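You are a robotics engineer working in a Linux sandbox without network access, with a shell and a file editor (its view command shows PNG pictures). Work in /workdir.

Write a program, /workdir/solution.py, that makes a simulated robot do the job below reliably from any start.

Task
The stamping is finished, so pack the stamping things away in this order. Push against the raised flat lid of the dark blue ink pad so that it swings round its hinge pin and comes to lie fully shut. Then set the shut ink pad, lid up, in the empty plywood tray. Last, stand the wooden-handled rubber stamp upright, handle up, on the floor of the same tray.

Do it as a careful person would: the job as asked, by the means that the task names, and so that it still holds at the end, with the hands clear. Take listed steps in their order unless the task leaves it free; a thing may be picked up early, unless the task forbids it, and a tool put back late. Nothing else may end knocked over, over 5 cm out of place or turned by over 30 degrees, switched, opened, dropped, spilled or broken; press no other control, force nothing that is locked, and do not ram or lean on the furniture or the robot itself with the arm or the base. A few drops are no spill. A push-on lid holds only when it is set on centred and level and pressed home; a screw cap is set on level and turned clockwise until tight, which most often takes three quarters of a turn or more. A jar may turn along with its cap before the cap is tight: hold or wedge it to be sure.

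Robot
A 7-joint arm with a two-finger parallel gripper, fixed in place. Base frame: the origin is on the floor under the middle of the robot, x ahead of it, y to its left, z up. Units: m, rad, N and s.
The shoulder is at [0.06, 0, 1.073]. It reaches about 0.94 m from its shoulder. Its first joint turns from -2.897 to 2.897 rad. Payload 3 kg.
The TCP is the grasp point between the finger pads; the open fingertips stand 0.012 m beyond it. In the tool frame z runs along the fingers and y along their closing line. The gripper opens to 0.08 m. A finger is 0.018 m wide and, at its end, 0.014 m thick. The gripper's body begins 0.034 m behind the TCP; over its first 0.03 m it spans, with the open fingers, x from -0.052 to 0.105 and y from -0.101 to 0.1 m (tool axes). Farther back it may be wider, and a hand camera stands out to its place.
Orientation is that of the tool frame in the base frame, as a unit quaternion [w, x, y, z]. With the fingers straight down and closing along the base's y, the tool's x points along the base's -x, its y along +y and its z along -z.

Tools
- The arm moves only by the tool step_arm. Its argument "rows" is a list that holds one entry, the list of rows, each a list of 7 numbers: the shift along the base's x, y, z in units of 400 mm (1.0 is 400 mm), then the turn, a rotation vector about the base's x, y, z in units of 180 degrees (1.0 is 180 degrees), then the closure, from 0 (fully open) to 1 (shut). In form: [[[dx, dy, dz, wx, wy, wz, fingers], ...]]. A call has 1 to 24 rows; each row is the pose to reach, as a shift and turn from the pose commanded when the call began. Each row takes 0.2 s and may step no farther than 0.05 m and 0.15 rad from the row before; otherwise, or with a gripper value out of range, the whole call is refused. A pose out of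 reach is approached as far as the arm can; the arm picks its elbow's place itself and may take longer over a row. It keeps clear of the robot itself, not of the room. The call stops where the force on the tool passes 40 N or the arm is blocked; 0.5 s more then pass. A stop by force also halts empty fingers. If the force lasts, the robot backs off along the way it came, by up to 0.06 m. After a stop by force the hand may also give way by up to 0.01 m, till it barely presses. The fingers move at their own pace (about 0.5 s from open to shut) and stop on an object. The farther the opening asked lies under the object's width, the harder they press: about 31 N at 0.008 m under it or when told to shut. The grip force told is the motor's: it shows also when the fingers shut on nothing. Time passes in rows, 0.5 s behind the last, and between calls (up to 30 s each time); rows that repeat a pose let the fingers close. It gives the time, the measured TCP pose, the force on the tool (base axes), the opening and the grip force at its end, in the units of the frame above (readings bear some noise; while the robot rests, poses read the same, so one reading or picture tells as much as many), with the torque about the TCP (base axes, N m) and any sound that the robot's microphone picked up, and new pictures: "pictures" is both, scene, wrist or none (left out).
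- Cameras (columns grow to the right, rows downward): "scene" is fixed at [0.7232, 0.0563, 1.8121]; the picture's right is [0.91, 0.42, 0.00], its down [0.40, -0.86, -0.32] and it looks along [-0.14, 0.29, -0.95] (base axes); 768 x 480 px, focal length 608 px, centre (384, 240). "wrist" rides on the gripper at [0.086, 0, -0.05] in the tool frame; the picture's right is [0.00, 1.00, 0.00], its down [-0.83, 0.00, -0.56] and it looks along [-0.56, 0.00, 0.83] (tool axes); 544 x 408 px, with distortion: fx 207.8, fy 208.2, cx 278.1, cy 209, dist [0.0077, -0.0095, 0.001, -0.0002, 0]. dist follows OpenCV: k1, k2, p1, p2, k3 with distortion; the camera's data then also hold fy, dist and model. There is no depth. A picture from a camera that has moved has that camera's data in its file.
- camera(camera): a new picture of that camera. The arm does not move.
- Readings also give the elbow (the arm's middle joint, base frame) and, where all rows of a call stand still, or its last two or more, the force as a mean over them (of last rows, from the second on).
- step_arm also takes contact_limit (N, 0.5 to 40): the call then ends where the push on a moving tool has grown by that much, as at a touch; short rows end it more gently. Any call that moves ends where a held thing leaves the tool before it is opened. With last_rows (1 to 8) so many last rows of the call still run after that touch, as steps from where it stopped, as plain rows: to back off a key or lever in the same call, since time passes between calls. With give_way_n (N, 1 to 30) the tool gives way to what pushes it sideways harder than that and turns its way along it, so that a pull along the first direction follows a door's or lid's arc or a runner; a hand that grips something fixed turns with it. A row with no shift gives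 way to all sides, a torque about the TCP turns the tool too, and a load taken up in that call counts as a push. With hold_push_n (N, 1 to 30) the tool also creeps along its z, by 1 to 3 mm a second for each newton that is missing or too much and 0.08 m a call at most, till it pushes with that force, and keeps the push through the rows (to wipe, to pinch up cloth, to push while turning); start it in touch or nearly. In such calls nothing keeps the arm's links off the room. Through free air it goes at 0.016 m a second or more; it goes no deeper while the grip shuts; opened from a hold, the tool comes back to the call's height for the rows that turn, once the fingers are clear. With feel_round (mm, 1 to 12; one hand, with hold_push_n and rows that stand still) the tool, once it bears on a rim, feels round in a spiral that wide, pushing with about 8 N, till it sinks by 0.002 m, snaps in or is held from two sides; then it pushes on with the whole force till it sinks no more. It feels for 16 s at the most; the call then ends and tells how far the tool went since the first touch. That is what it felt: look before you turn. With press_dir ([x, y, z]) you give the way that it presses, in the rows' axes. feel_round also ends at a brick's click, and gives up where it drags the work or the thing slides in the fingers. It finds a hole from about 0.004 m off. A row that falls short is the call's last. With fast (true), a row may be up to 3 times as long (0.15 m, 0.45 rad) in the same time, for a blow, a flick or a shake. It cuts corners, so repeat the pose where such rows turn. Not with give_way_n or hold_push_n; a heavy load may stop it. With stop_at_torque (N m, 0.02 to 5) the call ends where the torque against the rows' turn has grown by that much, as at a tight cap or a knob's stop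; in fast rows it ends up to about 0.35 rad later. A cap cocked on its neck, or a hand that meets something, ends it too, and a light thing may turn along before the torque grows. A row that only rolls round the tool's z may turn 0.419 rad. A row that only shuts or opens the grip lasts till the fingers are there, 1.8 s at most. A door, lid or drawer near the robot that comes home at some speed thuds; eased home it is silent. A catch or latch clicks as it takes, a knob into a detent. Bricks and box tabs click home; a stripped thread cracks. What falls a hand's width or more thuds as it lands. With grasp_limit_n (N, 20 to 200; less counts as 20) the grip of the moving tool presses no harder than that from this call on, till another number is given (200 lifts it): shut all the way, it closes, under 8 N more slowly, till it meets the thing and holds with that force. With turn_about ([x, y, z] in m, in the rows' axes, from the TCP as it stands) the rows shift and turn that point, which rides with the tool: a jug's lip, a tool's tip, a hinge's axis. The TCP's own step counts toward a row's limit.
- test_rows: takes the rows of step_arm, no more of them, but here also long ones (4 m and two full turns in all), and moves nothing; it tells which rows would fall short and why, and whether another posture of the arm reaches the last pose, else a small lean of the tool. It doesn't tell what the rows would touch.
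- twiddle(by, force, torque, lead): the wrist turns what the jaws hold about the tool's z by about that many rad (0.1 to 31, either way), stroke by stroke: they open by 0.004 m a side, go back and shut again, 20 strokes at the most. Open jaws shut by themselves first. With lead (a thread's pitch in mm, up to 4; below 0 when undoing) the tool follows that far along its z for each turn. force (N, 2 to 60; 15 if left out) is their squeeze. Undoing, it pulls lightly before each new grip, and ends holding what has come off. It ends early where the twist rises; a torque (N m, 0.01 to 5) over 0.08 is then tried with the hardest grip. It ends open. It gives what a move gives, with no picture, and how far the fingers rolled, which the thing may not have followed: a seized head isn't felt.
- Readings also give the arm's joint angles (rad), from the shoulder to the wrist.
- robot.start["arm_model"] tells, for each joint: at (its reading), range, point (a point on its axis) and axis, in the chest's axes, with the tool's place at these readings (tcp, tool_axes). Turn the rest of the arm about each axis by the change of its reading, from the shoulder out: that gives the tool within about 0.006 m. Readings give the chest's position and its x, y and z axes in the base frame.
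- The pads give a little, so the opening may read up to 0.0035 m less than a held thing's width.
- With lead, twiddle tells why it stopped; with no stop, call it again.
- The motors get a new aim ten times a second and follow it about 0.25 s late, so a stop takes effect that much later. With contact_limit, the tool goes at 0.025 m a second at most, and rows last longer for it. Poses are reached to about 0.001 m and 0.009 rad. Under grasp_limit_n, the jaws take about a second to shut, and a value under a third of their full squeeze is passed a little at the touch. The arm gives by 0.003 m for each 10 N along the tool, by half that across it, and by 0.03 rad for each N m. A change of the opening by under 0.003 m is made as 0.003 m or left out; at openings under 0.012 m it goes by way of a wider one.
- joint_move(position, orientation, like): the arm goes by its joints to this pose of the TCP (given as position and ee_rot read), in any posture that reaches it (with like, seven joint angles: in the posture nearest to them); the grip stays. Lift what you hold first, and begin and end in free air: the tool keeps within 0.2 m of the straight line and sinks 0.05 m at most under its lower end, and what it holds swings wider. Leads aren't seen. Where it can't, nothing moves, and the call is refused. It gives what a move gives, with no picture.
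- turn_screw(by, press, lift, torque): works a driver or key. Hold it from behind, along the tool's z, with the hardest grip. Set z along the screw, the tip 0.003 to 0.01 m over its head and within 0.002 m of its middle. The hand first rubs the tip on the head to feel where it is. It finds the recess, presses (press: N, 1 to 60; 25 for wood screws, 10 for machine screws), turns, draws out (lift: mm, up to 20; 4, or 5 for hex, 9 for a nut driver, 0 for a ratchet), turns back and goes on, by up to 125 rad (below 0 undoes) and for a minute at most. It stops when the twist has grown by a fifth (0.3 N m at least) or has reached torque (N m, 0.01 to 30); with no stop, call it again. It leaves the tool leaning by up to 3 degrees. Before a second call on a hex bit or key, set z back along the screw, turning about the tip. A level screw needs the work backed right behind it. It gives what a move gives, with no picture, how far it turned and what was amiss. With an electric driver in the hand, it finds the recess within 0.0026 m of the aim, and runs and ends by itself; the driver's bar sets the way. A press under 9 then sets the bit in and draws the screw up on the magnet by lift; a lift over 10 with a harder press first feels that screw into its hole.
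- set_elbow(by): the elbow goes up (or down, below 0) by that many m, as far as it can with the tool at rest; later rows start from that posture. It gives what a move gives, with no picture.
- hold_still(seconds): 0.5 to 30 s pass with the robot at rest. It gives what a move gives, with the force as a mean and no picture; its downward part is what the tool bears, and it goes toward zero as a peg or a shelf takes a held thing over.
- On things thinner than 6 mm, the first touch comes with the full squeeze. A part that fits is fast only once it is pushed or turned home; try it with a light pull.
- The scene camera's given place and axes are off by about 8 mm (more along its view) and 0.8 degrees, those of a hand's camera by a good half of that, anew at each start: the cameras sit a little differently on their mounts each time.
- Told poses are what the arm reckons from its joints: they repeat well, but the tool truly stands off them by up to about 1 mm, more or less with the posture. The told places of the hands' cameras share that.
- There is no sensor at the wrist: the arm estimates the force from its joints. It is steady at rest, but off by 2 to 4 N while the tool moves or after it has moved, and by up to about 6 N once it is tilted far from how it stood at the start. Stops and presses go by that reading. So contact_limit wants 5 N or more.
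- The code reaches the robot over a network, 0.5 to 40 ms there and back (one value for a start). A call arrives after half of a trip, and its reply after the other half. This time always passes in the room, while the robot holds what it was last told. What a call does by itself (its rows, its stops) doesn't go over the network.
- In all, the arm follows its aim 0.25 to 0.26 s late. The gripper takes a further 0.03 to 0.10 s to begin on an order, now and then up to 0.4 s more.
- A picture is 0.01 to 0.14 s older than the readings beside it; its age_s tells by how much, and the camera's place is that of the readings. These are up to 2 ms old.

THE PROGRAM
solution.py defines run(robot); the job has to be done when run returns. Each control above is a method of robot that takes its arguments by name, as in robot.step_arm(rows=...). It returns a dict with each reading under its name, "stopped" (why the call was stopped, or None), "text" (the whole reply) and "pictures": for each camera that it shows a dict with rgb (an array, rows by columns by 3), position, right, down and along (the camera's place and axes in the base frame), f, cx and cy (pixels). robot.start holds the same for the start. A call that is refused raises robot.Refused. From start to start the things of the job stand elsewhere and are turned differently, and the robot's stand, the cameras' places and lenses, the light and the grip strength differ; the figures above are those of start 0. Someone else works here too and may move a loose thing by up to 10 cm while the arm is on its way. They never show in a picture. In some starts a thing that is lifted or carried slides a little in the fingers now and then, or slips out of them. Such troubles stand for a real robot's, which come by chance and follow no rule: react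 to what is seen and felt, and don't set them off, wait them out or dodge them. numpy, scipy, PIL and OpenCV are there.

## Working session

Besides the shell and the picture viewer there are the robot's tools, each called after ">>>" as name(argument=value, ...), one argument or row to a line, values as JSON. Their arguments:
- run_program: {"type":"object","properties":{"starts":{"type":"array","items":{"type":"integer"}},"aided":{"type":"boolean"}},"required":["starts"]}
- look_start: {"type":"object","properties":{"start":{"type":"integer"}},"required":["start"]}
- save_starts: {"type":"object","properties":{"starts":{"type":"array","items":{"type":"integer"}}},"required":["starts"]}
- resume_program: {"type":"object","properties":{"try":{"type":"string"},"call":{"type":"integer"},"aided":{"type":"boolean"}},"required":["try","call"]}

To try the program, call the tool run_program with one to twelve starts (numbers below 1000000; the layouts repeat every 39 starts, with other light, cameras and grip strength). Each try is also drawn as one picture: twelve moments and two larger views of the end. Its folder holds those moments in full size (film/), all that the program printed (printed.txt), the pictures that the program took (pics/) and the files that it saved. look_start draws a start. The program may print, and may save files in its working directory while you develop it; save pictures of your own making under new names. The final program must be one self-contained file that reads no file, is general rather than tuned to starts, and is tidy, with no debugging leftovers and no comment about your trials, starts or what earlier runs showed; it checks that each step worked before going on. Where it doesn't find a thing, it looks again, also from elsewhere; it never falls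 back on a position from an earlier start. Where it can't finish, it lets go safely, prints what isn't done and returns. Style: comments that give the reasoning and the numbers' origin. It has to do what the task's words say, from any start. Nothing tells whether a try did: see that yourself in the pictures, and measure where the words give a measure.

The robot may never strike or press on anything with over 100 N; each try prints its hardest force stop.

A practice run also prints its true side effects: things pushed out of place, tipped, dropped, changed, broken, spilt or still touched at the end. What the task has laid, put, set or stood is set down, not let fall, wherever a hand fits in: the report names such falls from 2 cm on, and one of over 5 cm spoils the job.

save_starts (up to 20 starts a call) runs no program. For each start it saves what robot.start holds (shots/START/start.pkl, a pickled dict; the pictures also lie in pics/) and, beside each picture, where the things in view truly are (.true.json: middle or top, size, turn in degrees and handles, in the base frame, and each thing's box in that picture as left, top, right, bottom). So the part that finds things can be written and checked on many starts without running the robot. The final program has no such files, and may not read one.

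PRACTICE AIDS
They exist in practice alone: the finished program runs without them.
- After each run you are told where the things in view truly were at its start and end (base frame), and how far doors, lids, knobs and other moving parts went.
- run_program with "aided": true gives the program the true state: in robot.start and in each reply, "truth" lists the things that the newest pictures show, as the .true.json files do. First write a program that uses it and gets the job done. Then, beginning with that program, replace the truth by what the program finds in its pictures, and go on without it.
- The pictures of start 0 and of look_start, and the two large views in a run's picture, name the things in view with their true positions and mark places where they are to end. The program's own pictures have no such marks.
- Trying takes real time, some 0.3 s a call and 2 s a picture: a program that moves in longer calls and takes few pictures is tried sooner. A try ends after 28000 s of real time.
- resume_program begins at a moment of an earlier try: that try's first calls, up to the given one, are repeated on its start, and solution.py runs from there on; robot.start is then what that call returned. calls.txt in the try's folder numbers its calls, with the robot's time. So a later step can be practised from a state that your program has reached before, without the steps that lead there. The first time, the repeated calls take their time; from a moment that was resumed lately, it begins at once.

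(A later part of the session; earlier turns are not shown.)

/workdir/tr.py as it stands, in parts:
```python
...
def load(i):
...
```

View /workdir/z.png

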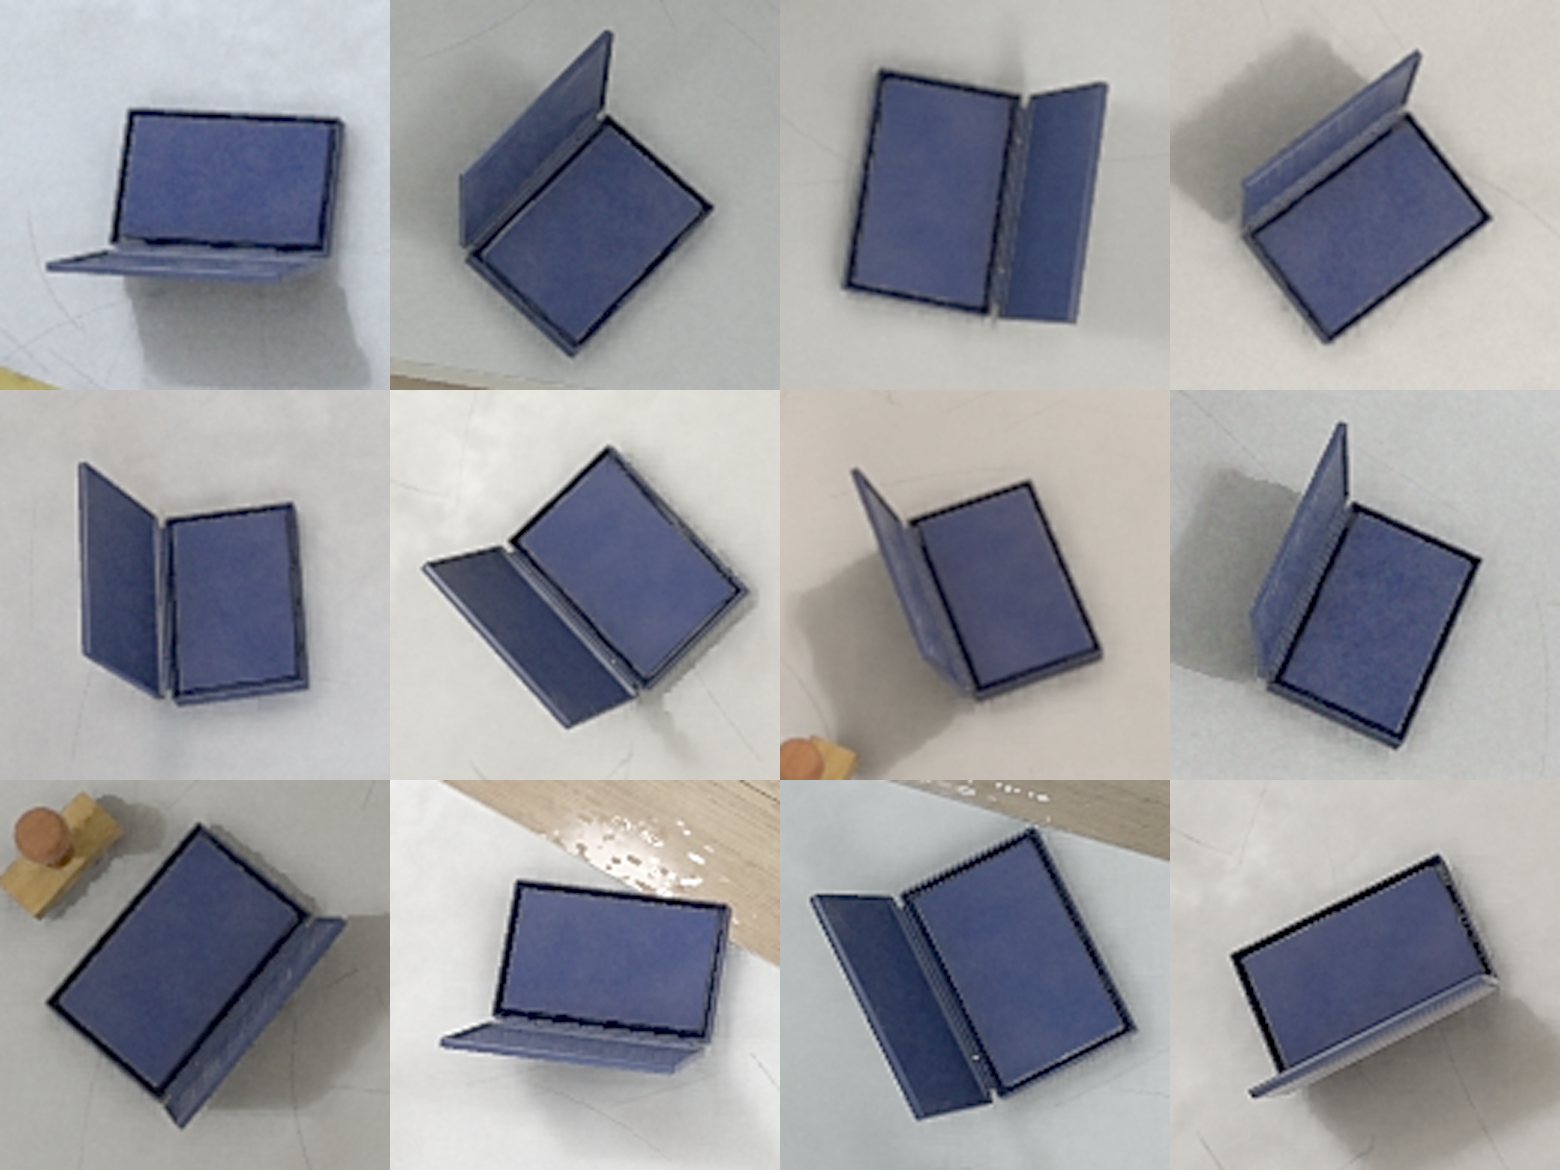

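```bash
cd /workdir; mkdir -p dev; cat > dev/lib0.py <<'E'
import numpy as np, pickle, cv2
from scipy.spatial.transform import Rotation as Rot
Z=np.array([0,0,1.])
def q2R(q): return Rot.from_quat([q[1],q[2],q[3],q[0]]).as_matrix()
def down(yaw):
    x=np.array([np.cos(yaw),np.sin(yaw),0]); z=-Z
    return np.column_stack([x,np.cross(z,x),z])
def unit(a): return np.array([np.cos(a),np.sin(a),0])
class Arm:
    def __init__(s,robot):
        s.r=robot; s.last=robot.start; s.g=1-robot.start['width']/0.08; s.g=max(s.g,0); s.log=[]
    @property
    def p(s): return np.array(s.last['position'])
    @property
    def R(s): return q2R(s.last['ee_rot'])
    def path(s,poses,g=None,step=0.04,astep=0.14,**kw):
        if g is not None: s.g=g
        P=[];p0,R0=s.p,s.R
        for p,R in poses:
            R=R0 if R is None else R
            w=Rot.from_matrix(R@R0.T).as_rotvec()
            n=max(1,int(np.ceil(max(np.linalg.norm(p-p0)/step,np.linalg.norm(w)/astep))))
            for k in range(1,n+1): P.append((p0+(p-p0)*k/n,Rot.from_rotvec(w*k/n).as_matrix()@R0))
            p0,R0=np.array(p),R
        pb,Rb=s.p,s.R
        while P:
            c,P=P[:20],P[20:]
            rows=[list((p-pb)/0.4)+list(Rot.from_matrix(R@Rb.T).as_rotvec()/np.pi)+[s.g] for p,R in c]
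            s.last=s.r.step_arm(rows=[[[float(v) for v in r] for r in rows]],**kw)
            pb,Rb=c[-1]
            if s.last['stopped']: break
        l=s.last
        print('move t=%.1f'%l['t'],l['position'],'err',np.round(1000*(s.p-p0),1),'F',l['contact_force'],'w',l['width'],l['finger_force'],'stop',l['stopped'],np.round(l['joint angles'],2))
        return l
    def go(s,p,R=None,**kw): return s.path([(np.array(p,float),R)],**kw)
    def grip(s,g,**kw):
        s.g=g; s.last=s.r.step_arm(rows=[[[0,0,0,0,0,0,g]]*3],**kw); print('grip',s.last['width'],s.last['finger_force'],s.last['contact_force'])
    def snap(s,cam='wrist',tag=''):
        r=s.r.camera(camera=cam); s.log.append((tag,cam,r,s.last)); pickle.dump(s.log,open('log.pkl','wb'))
        return r
def tr(r):
    d={}
    T=r['truth']
    if isinstance(T,dict): T=T.get('things',T)
    for x in T:
        n=x['name']
        if n=='ink pad': d['pad']=x
        if n=='lid of the ink pad': d['lid']=x
        if n=='rubber stamp': d['stamp']=x
        if n=='plywood tray' and 'top' in x: d['tray']=x
    return d
E
cat > dev/e1.py <<'E'
def run(robot):
    a=Arm(robot); print(type(robot.start['truth']))
    d=tr(robot.start)
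    def show(r):
        t=tr(r); print('   ',{k:(v.get('centre',v.get('top')),v.get('yaw'),v.get('now'),v.get('tilt')) for k,v in t.items()}); return t
    c=np.array(d['pad']['centre']); piv=np.array(d['lid']['pivot']); h=piv-c; h[2]=0; h/=np.linalg.norm(h); ha=np.arctan2(h[1],h[0])
    a.go([c[0],c[1],0.95],down(ha+np.pi)); r=a.snap(); print(r.keys()); print(r['text']); d.update(show(r))
    c=np.array(d['pad']['centre']); piv=np.array(d['lid']['pivot']); h=piv-c; h[2]=0; h/=np.linalg.norm(h); ha=np.arctan2(h[1],h[0])
    a.go([c[0],c[1],0.88],down(ha+np.pi)); a.snap()
    a.go([c[0],c[1],0.88],down(ha+np.pi*1.5)); a.snap()
    a.go([c[0],c[1],0.88],down(ha+np.pi*1.5),g=1)
    R=down(ha+np.pi*1.5)
    R=down(ha+np.pi); a.go([c[0],c[1],0.88],R)
    a.go(piv+h*0.045+Z*0.11); a.go(piv+h*0.045+Z*0.067); a.snap()
    for ang in [100,85,70,55,40,25,12,4,0]:
        t=np.radians(ang); u=-h*np.cos(t)+Z*np.sin(t); n=h*np.sin(t)+Z*np.cos(t)
        tip=piv+0.055*u+0.006*n+h*0.009*np.sin(t)**0.3
        a.go(tip+Z*0.012,R,step=0.008); show(a.snap())
    for k in range(2):
        a.go(a.p-Z*0.001,R); show(a.snap())
    a.go(a.p+Z*0.08,R,g=0); t=show(a.snap()); d.update(t); a.snap('scene')
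    c=np.array(d['pad']['centre']); piv=np.array(d['lid']['pivot']); h=piv-c; h[2]=0; h/=np.linalg.norm(h); ha=np.arctan2(h[1],h[0])
    R=down(ha+np.pi*1.5)
    a.go([c[0],c[1],0.86],R); a.snap()
    a.go([c[0],c[1],0.80],R); a.snap()
    a.go([c[0],c[1],0.80],R)
    a.go([c[0],c[1],0.775],R,contact_limit=6); show(a.snap())
    a.grip(1); show(a.snap())
    a.go(a.p+Z*0.04); show(a.snap())
    a.go(a.p-Z*0.04,step=0.01); a.grip(0); a.go(a.p+Z*0.1)
    s=np.array(d['stamp']['centre']); sa=np.radians(d['stamp']['yaw']); 
    if np.cos(sa-np.pi)<0: sa+=np.pi
    a.go([s[0],s[1],0.9],down(sa)); show(a.snap())
    a.go([s[0],s[1],0.85],down(sa)); a.snap()
    a.go([s[0],s[1],0.82],down(sa)); a.snap()
    a.grip(1); show(a.snap()); a.grip(0)
    a.go([s[0],s[1],0.9],down(sa))
    a.go(s*[1,1,0]+Z*0.81+unit(sa)*0.07+Z*0.09); a.go(s*[1,1,0]+Z*0.80+unit(sa)*0.07); a.snap()
    a.go(a.p+Z*0.1)
    t=np.array(d['tray']['top']); ta=np.radians(d['tray']['yaw'])
    if np.cos(ta-np.pi*1.3)<0: ta+=np.pi
    a.go([t[0],t[1],0.92],down(ta)); show(a.snap())
    a.go([t[0],t[1],0.84],down(ta)); a.snap()
    a.go(t*[1,1,0]+unit(ta)*0.04+Z*0.84,down(ta)); a.snap()
    a.go(t*[1,1,0]+unit(ta)*0.04+Z*0.80,down(ta)); a.snap()
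    a.go(t*[1,1,0]+unit(ta)*0.04+Z*0.77,down(ta),contact_limit=6); a.snap()
    a.go(a.p+Z*0.1)
E
cat dev/lib0.py dev/e1.py > solution.py
```

```text
(no output)
```

>>> run_program(
  starts=[14],
  aided=true,
)

```text
start 14: the program ran to its end; ended at 57 s after 75 calls; force stops 0; side effects: none; picture: runs/003_start14/film.png
truly, at the start (base frame, m): lid of the ink pad middle [0.768, 0.134, 0.806], turned to 105.0 degrees (shut 0.0, open 180.0); ink pad middle [0.722, 0.148, 0.767], turned -106.0 degrees; plywood tray top [0.409, 0.469, 0.765], turned -72.0 degrees; rubber stamp middle [0.64, 0.288, 0.795], turned -149.0 degrees; plywood tray middle [0.409, 0.469, 0.771], turned -72.0 degrees
truly, at the end (base frame, m): lid of the ink pad middle [0.721, 0.148, 0.776], turned to -0.0 degrees (shut 0.0, open 180.0); ink pad middle [0.721, 0.148, 0.767], turned -107.0 degrees; plywood tray top [0.41, 0.469, 0.765], turned -72.0 degrees; rubber stamp middle [0.64, 0.288, 0.795], turned -149.0 degrees; plywood tray middle [0.41, 0.469, 0.771], turned -72.0 degrees; padauk pipe bowl middle [0.622, 0.598, 0.776], turned -130.0 degrees; oblong dish middle [0.653, 0.589, 0.769], turned -43.0 degrees; pat of beeswax middle [0.704, 0.524, 0.769], turned -80.0 degrees; padauk pipe stem middle [0.693, 0.582, 0.776], turned 131.0 degrees; paper towel middle [0.658, 0.636, 0.76], its own corners [[0.382, 0.714, 0.761], [0.735, 0.361, 0.762], [0.933, 0.559, 0.763], [0.58, 0.912, 0.76]], 100% lying open; rubber ring middle [0.502, 0.743, 0.785]; bloodwood pipe stem middle [0.489, 0.754, 0.794], turned 18.0 degrees; blue polishing cloth middle [0.672, 0.643, 0.773], its own corners [[0.636, 0.635, 0.767], [0.678, 0.609, 0.77], [0.703,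 0.648, 0.765], [0.665, 0.678, 0.768]], 94% lying open; bloodwood pipe bowl middle [0.489, 0.754, 0.778], turned 18.0 degrees; rubber ring middle [0.723, 0.633, 0.762]; walnut pipe bowl middle [0.55, 0.781, 0.779], turned 10.0 degrees
truly, parts that move: lid of the ink pad turns from 0 (shut) to 180 (open) degrees: 105 at the start, -0 to 105 on the way, -0 at the end; left eye shield of the buffer turns from 0 (shut) to 95 (open) degrees: -0 at the start, -0 to -0 on the way, -0 at the end; switch of the buffer turns from -12 (shut) to 12 (open) degrees: -12 at the start, -12 to -12 on the way, -12 at the end; wheels of the buffer turns from 0 (shut) to 360 (open) degrees: 0 at the start, 0 to 0 on the way, 0 at the end
 F [-0.2, 1.2, -1.8] w 0.0801 0.1 stop None [ 0.59  0.5  -0.14  1.83  0.09  0.81 -0.13]
    {'lid': ([0.721, 0.148, 0.776], None, -0.0, None), 'pad': ([0.721, 0.148, 0.767], -107.0, None, 0), 'tray': ([0.409, 0.469, 0.765], -72.0, None, None), 'stamp': ([0.64, 0.288, 0.795], -149.0, None, 0)}
move t=40.4 [0.64, 0.2886, 0.8504] err [0.  0.6 0.4] F [-1.1, -0.5, -1.7] w 0.0801 0.0 stop None [ 0.57  0.59 -0.12  1.83  0.1   0.73 -0.14]
move t=41.3 [0.6399, 0.2879, 0.8194] err [-0.1 -0.1 -0.6] F [0.0, 0.7, -2.3] w 0.0801 0.0 stop None [ 0.59  0.65 -0.13  1.82  0.13  0.68 -0.16]
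grip 0.0238 24.7 [-0.2, 0.8, -2.3]
    {'lid': ([0.721, 0.148, 0.776], None, -0.0, None), 'pad': ([0.721, 0.148, 0.767], -107.0, None, 0), 'tray': ([0.409, 0.469, 0.765], -72.0, None, None), 'stamp': ([0.64, 0.288, 0.795], -149.0, None, 0)}
grip 0.0801 0.1 [0.0, 0.6, -2.3]
move t=45.5 [0.64, 0.2876, 0.8997] err [ 0.  -0.4 -0.3] F [-0.2, 0.2, -2.2] w 0.0801 0.1 stop None [ 0.59  0.5  -0.14  1.83  0.09  0.82 -0.14]
move t=46.6 [0.5796, 0.2522, 0.9006] err [-0.4  0.3  0.6] F [0.1, -0.1, -1.7] w 0.0801 0.1 stop None [ 0.6   0.32 -0.15  2.12  0.08  0.7  -0.14]
move t=47.7 [0.5809, 0.252, 0.7999] err [ 0.9  0.1 -0.1] F [-0.1, 0.7, -0.8] w 0.0801 0.1 stop None [ 0.57  0.54 -0.11  2.1   0.12  0.51 -0.17]
move t=48.9 [0.5801, 0.2521, 0.9003] err [-0.8  0.1  0.4] F [0.5, 1.3, -2.2] w 0.0801 0.0 stop None [ 0.62  0.33 -0.17  2.11  0.08  0.7  -0.15]
move t=51.4 [0.4091, 0.4698, 0.9198] err [ 0.1  0.8 -0.2] F [0.3, 1.0, -1.4] w 0.0801 0.2 stop None [ 0.76  0.31  0.18  2.08 -0.08  0.76 -0.9 ]
    {'tray': ([0.409, 0.469, 0.765], -72.0, None, None)}
move t=52.5 [0.4093, 0.4683, 0.8394] err [ 0.3 -0.7 -0.6] F [-0.1, 0.3, -1.4] w 0.0801 0.1 stop None [ 0.8   0.46  0.13  2.09 -0.1   0.59 -0.88]
move t=53.3 [0.4207, 0.4303, 0.8406] err [-0.7 -0.7  0.6] F [-0.2, -0.1, -1.6] w 0.0801 0.1 stop None [ 0.74  0.41  0.13  2.18 -0.09  0.56 -0.95]
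move t=54.2 [0.4227, 0.4323, 0.7997] err [ 1.3  1.3 -0.3] F [-0.1, 0.4, -0.6] w 0.0801 0.1 stop None [ 0.75  0.51  0.12  2.15 -0.12  0.49 -0.93]
move t=56.2 [0.4213, 0.4308, 0.7765] err [-0.1 -0.2  6.5] F [0.0, -0.3, -0.7] w 0.0801 0.2 stop stopped in row 1: the force on the tool changed by as much as was asked; the commanded pose now lies on the row's line, as far along as the tool got [ 0.76  0.56  0.1   2.14 -0.13  0.44 -0.92]
move t=57.4 [0.4209, 0.4302, 0.8762] err [-0.4 -0.6 -0.3] F [-0.2, 0.2, -2.0] w 0.0801 0.0 stop None [ 0.71  0.34  0.16  2.18 -0.09  0.64 -0.95]
```

```bash
cd /workdir/runs/003_start14; ls . pics | head -30; cut -c1-210 printed.txt | head -90
```

```text
.:
calls.txt
film
film.png
log.pkl
pics
printed.txt
solution.py

pics:
000_scene.json
000_scene.png
000_wrist.json
000_wrist.png
002_wrist.json
002_wrist.png
005_wrist.json
005_wrist.png
007_wrist.json
007_wrist.png
013_wrist.json
013_wrist.png
015_wrist.json
015_wrist.png
017_wrist.json
017_wrist.png
020_wrist.json
020_wrist.png
022_wrist.json
022_wrist.png
<class 'list'>
move t=3.9 [0.722, 0.1487, 0.9508] err [0.  0.7 0.8] F [-0.1, 2.2, -1.4] w 0.0801 0.0 stop None [ 0.53  0.55 -0.36  1.65  0.23  0.99  0.37]
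dict_keys(['stopped', 'text', 'taken', 'truth', 'pictures'])
taken
    {'lid': ([0.768, 0.134, 0.806], None, 105.0, None), 'pad': ([0.722, 0.148, 0.767], -106.0, None, 0), 'tray': ([0.409, 0.469, 0.765], -72.0, None, None), 'stamp': ([0.64, 0.288, 0.795], -149.0, None, 0)}
move t=5.6 [0.7222, 0.1473, 0.8791] err [ 0.2 -0.7 -0.9] F [0.0, 1.4, -1.5] w 0.0801 0.0 stop None [ 0.51  0.65 -0.33  1.69  0.26  0.85  0.35]
move t=8.6 [0.7215, 0.1472, 0.8799] err [-0.5 -0.8 -0.1] F [-0.7, 0.4, -2.0] w 0.0801 0.1 stop None [ 0.26  0.62 -0.05  1.69  0.04  0.84 -1.09]
move t=9.3 [0.7225, 0.1482, 0.8802] err [0.5 0.2 0.2] F [-0.6, 0.5, -2.3] w 0.0 16.8 stop None [ 0.26  0.62 -0.05  1.68  0.04  0.84 -1.09]
move t=12.2 [0.7215, 0.1487, 0.8797] err [-0.5  0.7 -0.3] F [-0.5, -0.3, -0.9] w 0.0 16.9 stop None [ 0.52  0.65 -0.34  1.68  0.27  0.86  0.36]
move t=13.3 [0.7991, 0.1255, 0.8819] err [-0.1  0.2 -0.1] F [-0.5, 0.5, -1.7] w 0.0 15.9 stop None [ 0.39  0.88 -0.32  1.26  0.28  1.04  0.33]
move t=14.3 [0.7998, 0.125, 0.8403] err [ 0.6 -0.3  1.3] F [-0.7, -0.1, -0.5] w 0.0 16.4 stop None [ 0.38  0.94 -0.3   1.26  0.29  0.98  0.32]
move t=15.4 [0.7795, 0.1311, 0.8363] err [ 0.1 -0.  -0.8] F [-0.8, 1.4, -1.5] w 0.0 16.0 stop None [ 0.41  0.88 -0.3   1.39  0.29  0.92  0.32]
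    {'lid': ([0.764, 0.135, 0.807], None, 98.8, None), 'pad': ([0.721, 0.148, 0.767], -106.0, None, 0), 'tray': ([0.409, 0.469, 0.765], -72.0, None, None), 'stamp': ([0.64, 0.288, 0.795], -149.0, None, 0)}
move t=16.4 [0.7655, 0.1349, 0.84] err [-0.3 -0.2  0.7] F [-0.3, -0.4, -1.3] w 0.0 16.2 stop None [ 0.42  0.83 -0.3   1.46  0.29  0.9   0.32]
    {'lid': ([0.757, 0.137, 0.808], None, 87.5, None), 'pad': ([0.721, 0.148, 0.767], -106.0, None, 0), 'tray': ([0.409, 0.469, 0.765], -72.0, None, None), 'stamp': ([0.64, 0.288, 0.795], -149.0, None, 0)}
move t=17.3 [0.7517, 0.1395, 0.8375] err [-0.1  0.3 -0.2] F [0.9, -0.2, -0.9] w 0.0 16.2 stop None [ 0.44  0.79 -0.3   1.54  0.29  0.84  0.32]
    {'lid': ([0.748, 0.14, 0.807], None, 72.2, None), 'pad': ([0.721, 0.148, 0.767], -107.0, None, 0), 'tray': ([0.409, 0.469, 0.765], -72.0, None, None), 'stamp': ([0.64, 0.288, 0.795], -149.0, None, 0)}
move t=18.3 [0.7388, 0.1427, 0.8326] err [ 0.2 -0.4  0.1] F [-1.1, 1.4, -2.3] w 0.0 16.3 stop None [ 0.46  0.77 -0.3   1.6   0.29  0.81  0.32]
    {'lid': ([0.74, 0.143, 0.804], None, 57.6, None), 'pad': ([0.721, 0.148, 0.767], -107.0, None, 0), 'tray': ([0.409, 0.469, 0.765], -72.0, None, None), 'stamp': ([0.64, 0.288, 0.795], -149.0, None, 0)}
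move t=19.2 [0.7265, 0.1465, 0.8236] err [-0.3 -0.1 -0.3] F [-0.1, 0.3, -1.5] w 0.0 16.1 stop None [ 0.5   0.76 -0.32  1.65  0.31  0.78  0.32]
    {'lid': ([0.731, 0.145, 0.798], None, 40.8, None), 'pad': ([0.721, 0.148, 0.767], -106.0, None, 0), 'tray': ([0.409, 0.469, 0.765], -72.0, None, None), 'stamp': ([0.64, 0.288, 0.795], -149.0, None, 0)}
move t=20.1 [0.7172, 0.1497, 0.812] err [-0.1  0.3 -0.7] F [1.1, 0.7, -1.2] w 0.0 16.6 stop None [ 0.5   0.76 -0.31  1.69  0.32  0.75  0.32]
    {'lid': ([0.726, 0.147, 0.791], None, 25.3, None), 'pad': ([0.721, 0.148, 0.767], -107.0, None, 0), 'tray': ([0.409, 0.469, 0.765], -72.0, None, None), 'stamp': ([0.64, 0.288, 0.795], -149.0, None, 0)}
move t=21.1 [0.7116, 0.1513, 0.8016] err [0.6 0.1 0.3] F [1.1, 0.2, -1.7] w 0.0 16.5 stop None [ 0.5   0.77 -0.3   1.7   0.32  0.72  0.32]
    {'lid': ([0.722, 0.148, 0.784], None, 13.7, None), 'pad': ([0.721, 0.148, 0.767], -107.0, None, 0), 'tray': ([0.409, 0.469, 0.765], -72.0, None, None), 'stamp': ([0.64, 0.288, 0.795], -149.0, None, 0)}
move t=22.0 [0.708, 0.1519, 0.7941] err [ 0.4 -0.3  0.3] F [0.6, 0.0, -0.6] w 0.0 16.2 stop None [ 0.51  0.77 -0.3   1.73  0.33  0.69  0.31]
    {'lid': ([0.721, 0.148, 0.779], None, 5.4, None), 'pad': ([0.721, 0.148, 0.767], -107.0, None, 0), 'tray': ([0.409, 0.469, 0.765], -72.0, None, None), 'stamp': ([0.64, 0.288, 0.795], -149.0, None, 0)}
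move t=22.8 [0.7029, 0.1535, 0.7904] err [-0.3 -0.   0.4] F [-0.2, 0.3, -1.2] w 0.0 16.3 stop None [ 0.51  0.77 -0.3   1.74  0.33  0.69  0.32]
    {'lid': ([0.721, 0.148, 0.777], None, 1.6, None), 'pad': ([0.721, 0.148, 0.767], -107.0, None, 0), 'tray': ([0.409, 0.469, 0.765], -72.0, None, None), 'stamp': ([0.64, 0.288, 0.795], -149.0, None, 0)}
move t=23.6 [0.7031, 0.1537, 0.7892] err [ 0.2  0.2 -0.2] F [-0.5, -0.2, -1.5] w 0.0 16.5 stop None [ 0.51  0.77 -0.3   1.74  0.33  0.69  0.32]
    {'lid': ([0.721, 0.148, 0.776], None, 0.6, None), 'pad': ([0.721, 0.148, 0.767], -107.0, None, 0), 'tray': ([0.409, 0.469, 0.765], -72.0, None, None), 'stamp': ([0.64, 0.288, 0.795], -149.0, None, 0)}
move t=24.3 [0.7028, 0.1533, 0.7887] err [-0.3 -0.4  0.5] F [0.2, 0.2, 1.4] w 0.0 16.0 stop None [ 0.51  0.77 -0.3   1.74  0.33  0.67  0.32]
    {'lid': ([0.72, 0.148, 0.776], None, -0.0, None), 'pad': ([0.721, 0.148, 0.767], -107.0, None, 0), 'tray': ([0.409, 0.469, 0.765], -72.0, None, None), 'stamp': ([0.64, 0.288, 0.795], -149.0, None, 0)}
move t=25.2 [0.7025, 0.1536, 0.8673] err [-0.3  0.3 -1.4] F [-0.6, 0.4, -2.1] w 0.0798 0.2 stop None [ 0.54  0.62 -0.34  1.77  0.27  0.8   0.35]
    {'lid': ([0.72, 0.148, 0.776], None, -0.0, None), 'pad': ([0.72, 0.148, 0.767], -107.0, None, 0), 'tray': ([0.409, 0.469, 0.765], -72.0, None, None), 'stamp': ([0.64, 0.288, 0.795], -149.0, None, 0)}
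move t=28.4 [0.72, 0.1477, 0.8609] err [ 0.  -0.3  0.9] F [-0.6, 0.6, -0.1] w 0.0798 0.1 stop None [ 0.26  0.65 -0.05  1.7   0.04  0.8  -1.1 ]
move t=29.4 [0.72, 0.1483, 0.7997] err [ 0.   0.3 -0.3] F [-0.4, -0.4, -1.9] w 0.0798 0.1 stop None [ 0.25  0.76 -0.04  1.69  0.04  0.7  -1.1 ]
move t=30.1 [0.72, 0.1481, 0.7995] err [ 0.   0.1 -0.5] F [-0.1, 0.0, -1.9] w 0.0798 0.0 stop None [ 0.26  0.76 -0.04  1.68  0.04  0.71 -1.09]
move t=31.6 [0.72, 0.148, 0.7749] err [ 0.   0.  -0.1] F [-0.5, 0.7, -2.0] w 0.0798 0.1 stop None [ 0.26  0.81 -0.04  1.66  0.04  0.67 -1.09]
    {'lid': ([0.72, 0.148, 0.776], None, -0.0, None), 'pad': ([0.72, 0.148, 0.767], -107.0, None, 0), 'tray': ([0.409, 0.469, 0.765], -72.0, None, None), 'stamp': ([0.64, 0.288, 0.795], -149.0, None, 0)}
grip 0.0748 24.8 [-0.4, 0.6, -1.9]
    {'lid': ([0.721, 0.148, 0.776], None, 0.0, None), 'pad': ([0.721, 0.148, 0.767], -106.0, None, 0), 'tray': ([0.409, 0.469, 0.765], -72.0, None, None), 'stamp': ([0.64, 0.288, 0.795], -149.0, None, 0)}
move t=33.9 [0.7195, 0.1477, 0.8154] err [-0.4 -0.3  0.6] F [-1.4, 0.6, -3.0] w 0.0748 25.9 stop None [ 0.26  0.73 -0.04  1.69  0.03  0.73 -1.09]
    {'lid': ([0.721, 0.148, 0.816], None, 0.1, None), 'pad': ([0.721, 0.148, 0.808], -106.0, None, 0), 'tray': ([0.409, 0.469, 0.765], -72.0, None, None), 'stamp': ([0.64, 0.288, 0.795], -149.0, None, 0)}
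move t=35.5 [0.7201, 0.1479, 0.7757] err [0.6 0.2 0.3] F [0.2, 1.0, -2.4] w 0.0748 24.8 stop None [ 0.25  0.81 -0.03  1.66  0.03  0.67 -1.09]
grip 0.0801 0.1 [0.2, 1.0, -1.7]
move t=37.7 [0.7201, 0.1478, 0.8752] err [ 0.  -0.1 -0.5] F [-0.9, -0.3, -1.9] w 0.0801 0.1 stop None [ 0.27  0.62 -0.05  1.7   0.04  0.83 -1.1 ]
move t=39.4 [0.6399, 0.2873, 0.9002] err [-0.1 -0.7  0.2] F [-0.2, 1.2, -1.8] w 0.0801 0.1 stop None [ 0.59  0.5  -0.14  1.83  0.09  0.81 -0.13]
    {'lid': ([0.721, 0.148, 0.776], None, -0.0, None), 'pad': ([0.721, 0.148, 0.767], -107.0, None, 0), 'tray': ([0.409, 0.469, 0.765], -72.0, None, None), 'stamp': ([0.64, 0.288, 0.795], -149.0, None, 0)}
move t=40.4 [0.64, 0.2886, 0.8504] err [0.  0.6 0.4] F [-1.1, -0.5, -1.7] w 0.0801 0.0 stop None [ 0.57  0.59 -0.12  1.83  0.1   0.73 -0.14]
move t=41.3 [0.6399, 0.2879, 0.8194] err [-0.1 -0.1 -0.6] F [0.0, 0.7, -2.3] w 0.0801 0.0 stop None [ 0.59  0.65 -0.13  1.82  0.13  0.68 -0.16]
grip 0.0238 24.7 [-0.2, 0.8, -2.3]
    {'lid': ([0.721, 0.148, 0.776], None, -0.0, None), 'pad': ([0.721, 0.148, 0.767], -107.0, None, 0), 'tray': ([0.409, 0.469, 0.765], -72.0, None, None), 'stamp': ([0.64, 0.288, 0.795], -149.0, None, 0)}
grip 0.0801 0.1 [0.0, 0.6, -2.3]
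move t=45.5 [0.64, 0.2876, 0.8997] err [ 0.  -0.4 -0.3] F [-0.2, 0.2, -2.2] w 0.0801 0.1 stop None [ 0.59  0.5  -0.14  1.83  0.09  0.82 -0.14]
move t=46.6 [0.5796, 0.2522, 0.9006] err [-0.4  0.3  0.6] F [0.1, -0.1, -1.7] w 0.0801 0.1 stop None [ 0.6   0.32 -0.15  2.12  0.08  0.7  -0.14]
move t=47.7 [0.5809, 0.252, 0.7999] err [ 0.9  0.1 -0.1] F [-0.1, 0.7, -0.8] w 0.0801 0.1 stop None [ 0.57  0.54 -0.11  2.1   0.12  0.51 -0.17]
move t=48.9 [0.5801, 0.2521, 0.9003] err [-0.8  0.1  0.4] F [0.5, 1.3, -2.2] w 0.0801 0.0 stop None [ 0.62  0.33 -0.17  2.11  0.08  0.7  -0.15]
move t=51.4 [0.4091, 0.4698, 0.9198] err [ 0.1  0.8 -0.2] F [0.3, 1.0, -1.4] w 0.0801 0.2 stop None [ 0.76  0.31  0.18  2.08 -0.08  0.76 -0.9 ]
    {'tray': ([0.409, 0.469, 0.765], -72.0, None, None)}
move t=52.5 [0.4093, 0.4683, 0.8394] err [ 0.3 -0.7 -0.6] F [-0.1, 0.3, -1.4] w 0.0801 0.1 stop None [ 0.8   0.46  0.13  2.09 -0.1   0.59 -0.88]
move t=53.3 [0.4207, 0.4303, 0.8406] err [-0.7 -0.7  0.6] F [-0.2, -0.1, -1.6] w 0.0801 0.1 stop None [ 0.74  0.41  0.13  2.18 -0.09  0.56 -0.95]
move t=54.2 [0.4227, 0.4323, 0.7997] err [ 1.3  1.3 -0.3] F [-0.1, 0.4, -0.6] w 0.0801 0.1 stop None [ 0.75  0.51  0.12  2.15 -0.12  0.49 -0.93]
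move t=56.2 [0.4213, 0.4308, 0.7765] err [-0.1 -0.2  6.5] F [0.0, -0.3, -0.7] w 0.0801 0.2 stop stopped in row 1: the force on the tool changed by as much as was asked; the commanded pose now lies on the row's 
move t=57.4 [0.4209, 0.4302, 0.8762] err [-0.4 -0.6 -0.3] F [-0.2, 0.2, -2.0] w 0.0801 0.0 stop None [ 0.71  0.34  0.16  2.18 -0.09  0.64 -0.95]
```

View /workdir/runs/003_start14/film.png

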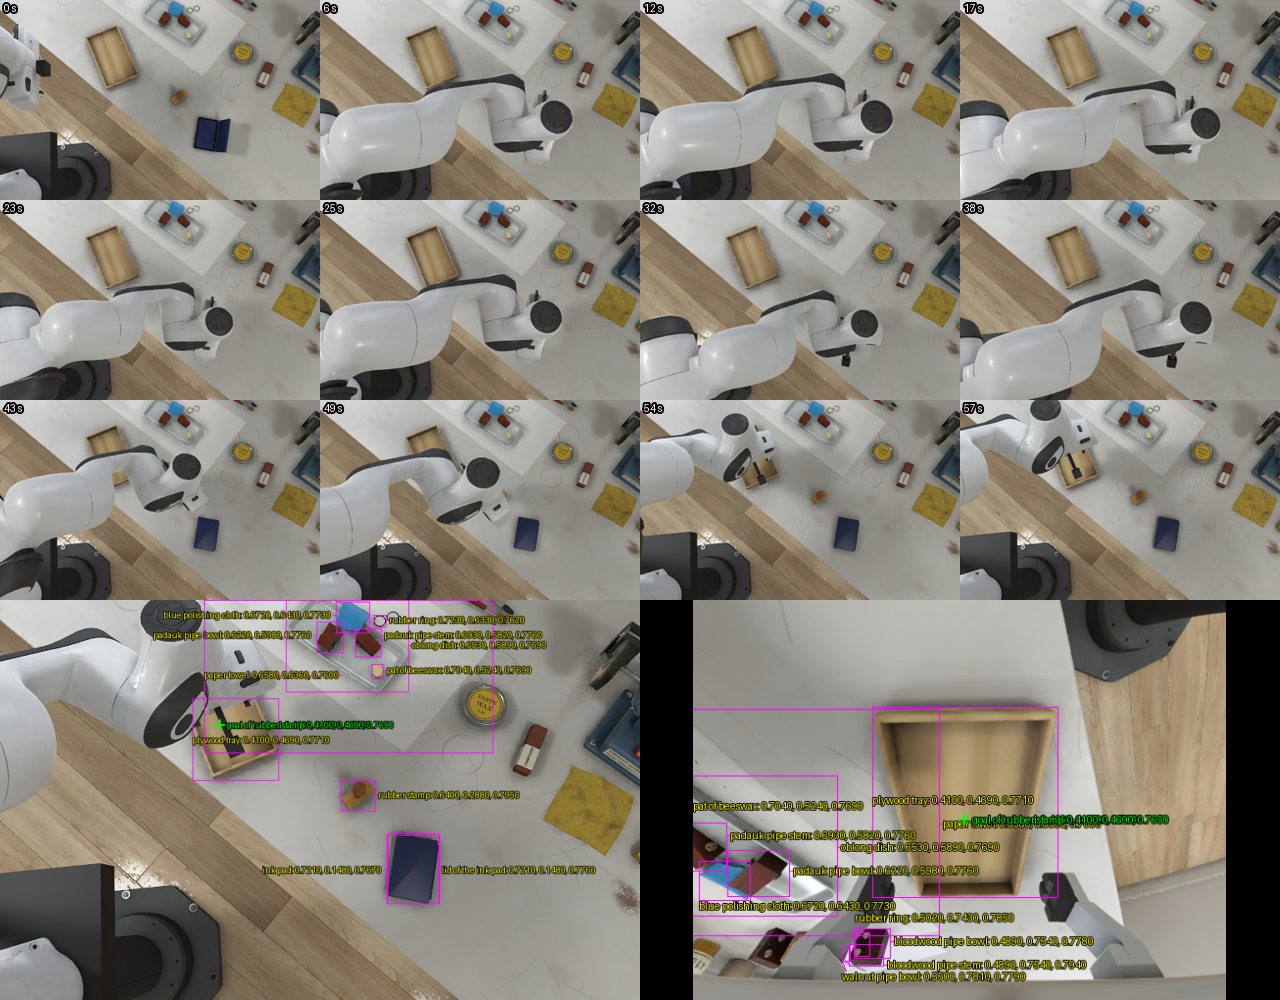

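```bash
cd /workdir; python3 -c "
import pickle,cv2,numpy as np
L=pickle.load(open('runs/003_start14/log.pkl','rb'))
print(len(L))
ims=[]
for k in [0,1,2,15,17,18,19,21,22,23,24,26,27,28,29]:
    tag,cam,r,l=L[k]
    im=r['pictures']['wrist']['rgb'][:,:,::-1].copy(); cv2.putText(im,str(k),(5,20),0,.7,(0,0,255),2); ims.append(im)
cv2.imwrite('z.png',np.vstack([np.hstack(ims[k:k+3]) for k in range(0,15,3)]))
print({k:v for k,v in L[0][2]['pictures']['wrist'].items() if k!='rgb'}); print(L[5][3].keys()); print(L[5][3]['text'])
"
```

```text
32
{'position': array([0.6402, 0.1717, 1.0012]), 'right': array([0.2825, 0.9592, 0.0032]), 'down': array([ 0.7962, -0.2362,  0.5569]), 'along': array([ 0.535 , -0.1548, -0.8305]), 'f': 207.8, 'cx': 278.1, 'cy': 209.0, 'fy': 208.2, 'dist': array([ 0.0077, -0.0095,  0.001 , -0.0002,  0.    ]), 'model': 'radial', 'age_s': 0.023}
dict_keys(['stopped', 'text', 't', 'position', 'ee_rot', 'contact_force', 'moment', 'width', 'finger_force', 'joint angles', 'elbow', "joints allow a turn about the tool's z of", 'chest position', 'chest axes', 'truth', 'pictures'])
t: 16.4
position: [0.7655, 0.1349, 0.84]
ee_rot: [-0.003, 0.142, 0.99, 0.001]
contact_force: [-0.3, -0.4, -1.3]
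moment: [-0.1, -0.02, 0.01]
width: 0.0
finger_force: 16.2
joint angles: [0.422, 0.833, -0.298, 1.461, 0.288, 0.895, 0.318]
elbow: [0.3319, 0.095, 1.227]
joints allow a turn about the tool's z of: [1.92, -4.363]
chest position: [-0.0001, 0.0002, 1.073]
chest axes: [[1.0, 0.0, 0.0], [0.0, 1.0, 0.0], [0.0, 0.0, 1.0]]
```

View /workdir/z.png

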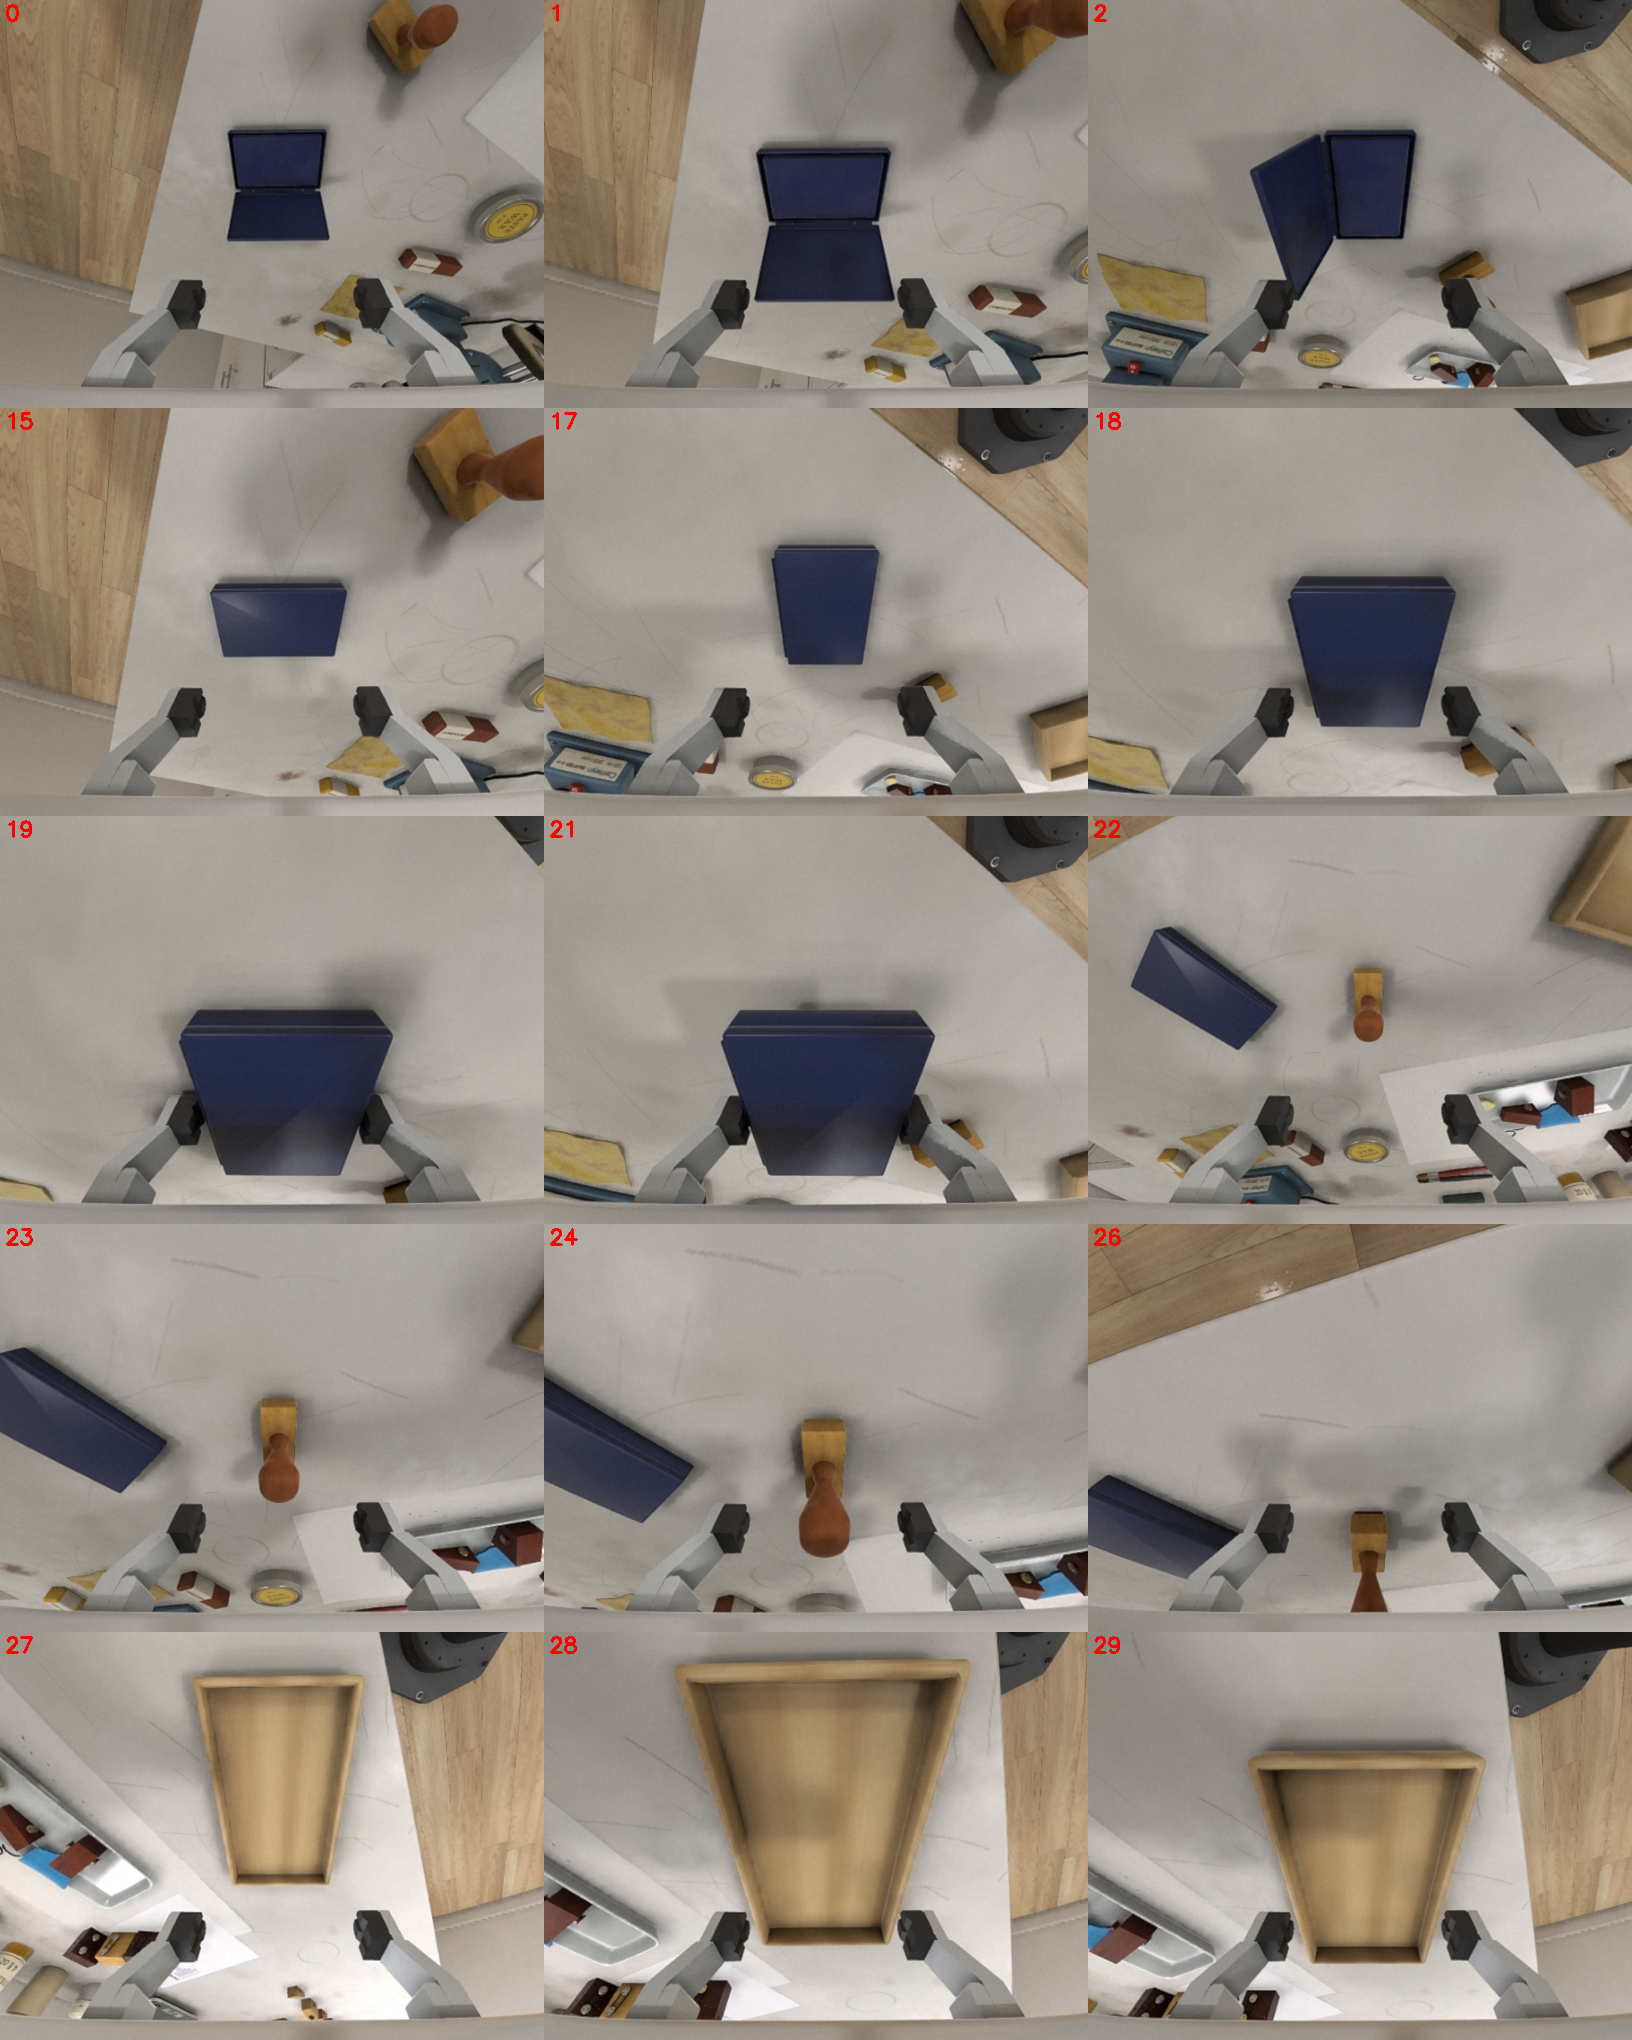

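```bash
cd /workdir; cat > dev/e2.py <<'E'
def run(robot):
    a=Arm(robot)
    d=tr(robot.start)
    def show(r):
        t=tr(r); print('   ',{k:(v.get('centre',v.get('top')),v.get('yaw',v.get('now')),v.get('tilt')) for k,v in t.items()}); d.update(t); return t
    def near(y,p):
        az=np.arctan2(p[1],p[0]-.06)
        return y if np.cos(y-az-np.pi)>0 else y+np.pi
    def pad():
        c=np.array(d['pad']['centre']); piv=np.array(d['lid']['pivot']); h=piv-c; h[2]=0; h/=np.linalg.norm(h); return c,piv,h,np.arctan2(h[1],h[0])
    show(robot.start)
    c,piv,h,ha=pad()
    R=down(near(ha,c))
    a.go([c[0],c[1],0.95],R,g=0); show(a.snap()); c,piv,h,ha=pad();R=down(near(ha,c))
    a.go(piv+h*0.04+Z*0.11,R,g=1); show(a.snap()); c,piv,h,ha=pad(); a.go(piv+h*0.04+Z*0.067)
    P=[]
    for ang in [100,85,70,55,40,25,12,4,0]:
        t=np.radians(ang); u=-h*np.cos(t)+Z*np.sin(t); n=h*np.sin(t)+Z*np.cos(t)
        P.append((piv+0.055*u+0.005*n+h*0.009*np.sin(t)**0.3+Z*0.0115,R))
    a.path(P,step=0.008); a.go(a.p+Z*0.08); a.grip(0); show(a.snap())
    c,piv,h,ha=pad(); R=down(near(ha+np.pi/2,c))
    a.go([c[0],c[1],0.86],R); show(a.snap()); c,piv,h,ha=pad(); R=down(near(ha+np.pi/2,c))
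    a.go([c[0],c[1],0.80],R); a.go([c[0],c[1],0.80],R); a.go([c[0],c[1],0.7745],R,contact_limit=6); a.grip(1); show(a.snap())
    a.go(a.p+Z*0.036); show(a.snap())
    t=np.array(d['tray']['top']); ta=near(np.radians(d['tray']['yaw']),t); tp=t+unit(ta)*0.04
    p0=a.p; R0=a.R; w=Rot.from_matrix(down(ta)@R0.T).as_rotvec()
    for k in (1,2,3):
        a.go(p0+(np.array([tp[0],tp[1],p0[2]])-p0)*k/3,Rot.from_rotvec(w*k/3).as_matrix()@R0,step=0.02); show(a.snap())
        if a.last['stopped']: print(a.last['text']); a.go(a.p+Z*0.1,g=0); show(a.snap()); return
    t=np.array(d['tray']['top']); ta=near(np.radians(d['tray']['yaw']),t); tp=t+unit(ta)*0.04
    a.go([tp[0],tp[1],p0[2]],down(ta)); a.go([tp[0],tp[1],0.777],down(ta),contact_limit=6); a.grip(0); a.go(a.p+Z*0.12); show(a.snap())
    s=np.array(d['stamp']['centre']); sa=near(np.radians(d['stamp']['yaw']),s)
    a.go([s[0],s[1],0.9],down(sa)); show(a.snap())
    s=np.array(d['stamp']['centre']); sa=near(np.radians(d['stamp']['yaw']),s)
    a.go([s[0],s[1],0.86],down(sa)); a.go([s[0],s[1],0.816],down(sa)); a.grip(1); show(a.snap())
    a.go(a.p+Z*0.036); show(a.snap())
    tp=t-unit(ta)*0.06
    p0=a.p; R0=a.R; w=Rot.from_matrix(down(ta)@R0.T).as_rotvec()
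    for k in (1,2,3):
        a.go(p0+(np.array([tp[0],tp[1],p0[2]])-p0)*k/3,Rot.from_rotvec(w*k/3).as_matrix()@R0,step=0.02); show(a.snap())
        if a.last['stopped']: print(a.last['text']); a.go(a.p+Z*0.1,g=0); show(a.snap()); return
    a.go([tp[0],tp[1],0.81],down(ta),contact_limit=6); a.grip(0); a.go(a.p+Z*0.1); show(a.snap())
E
cat dev/lib0.py dev/e2.py > solution.py
```

```text
(no output)
```

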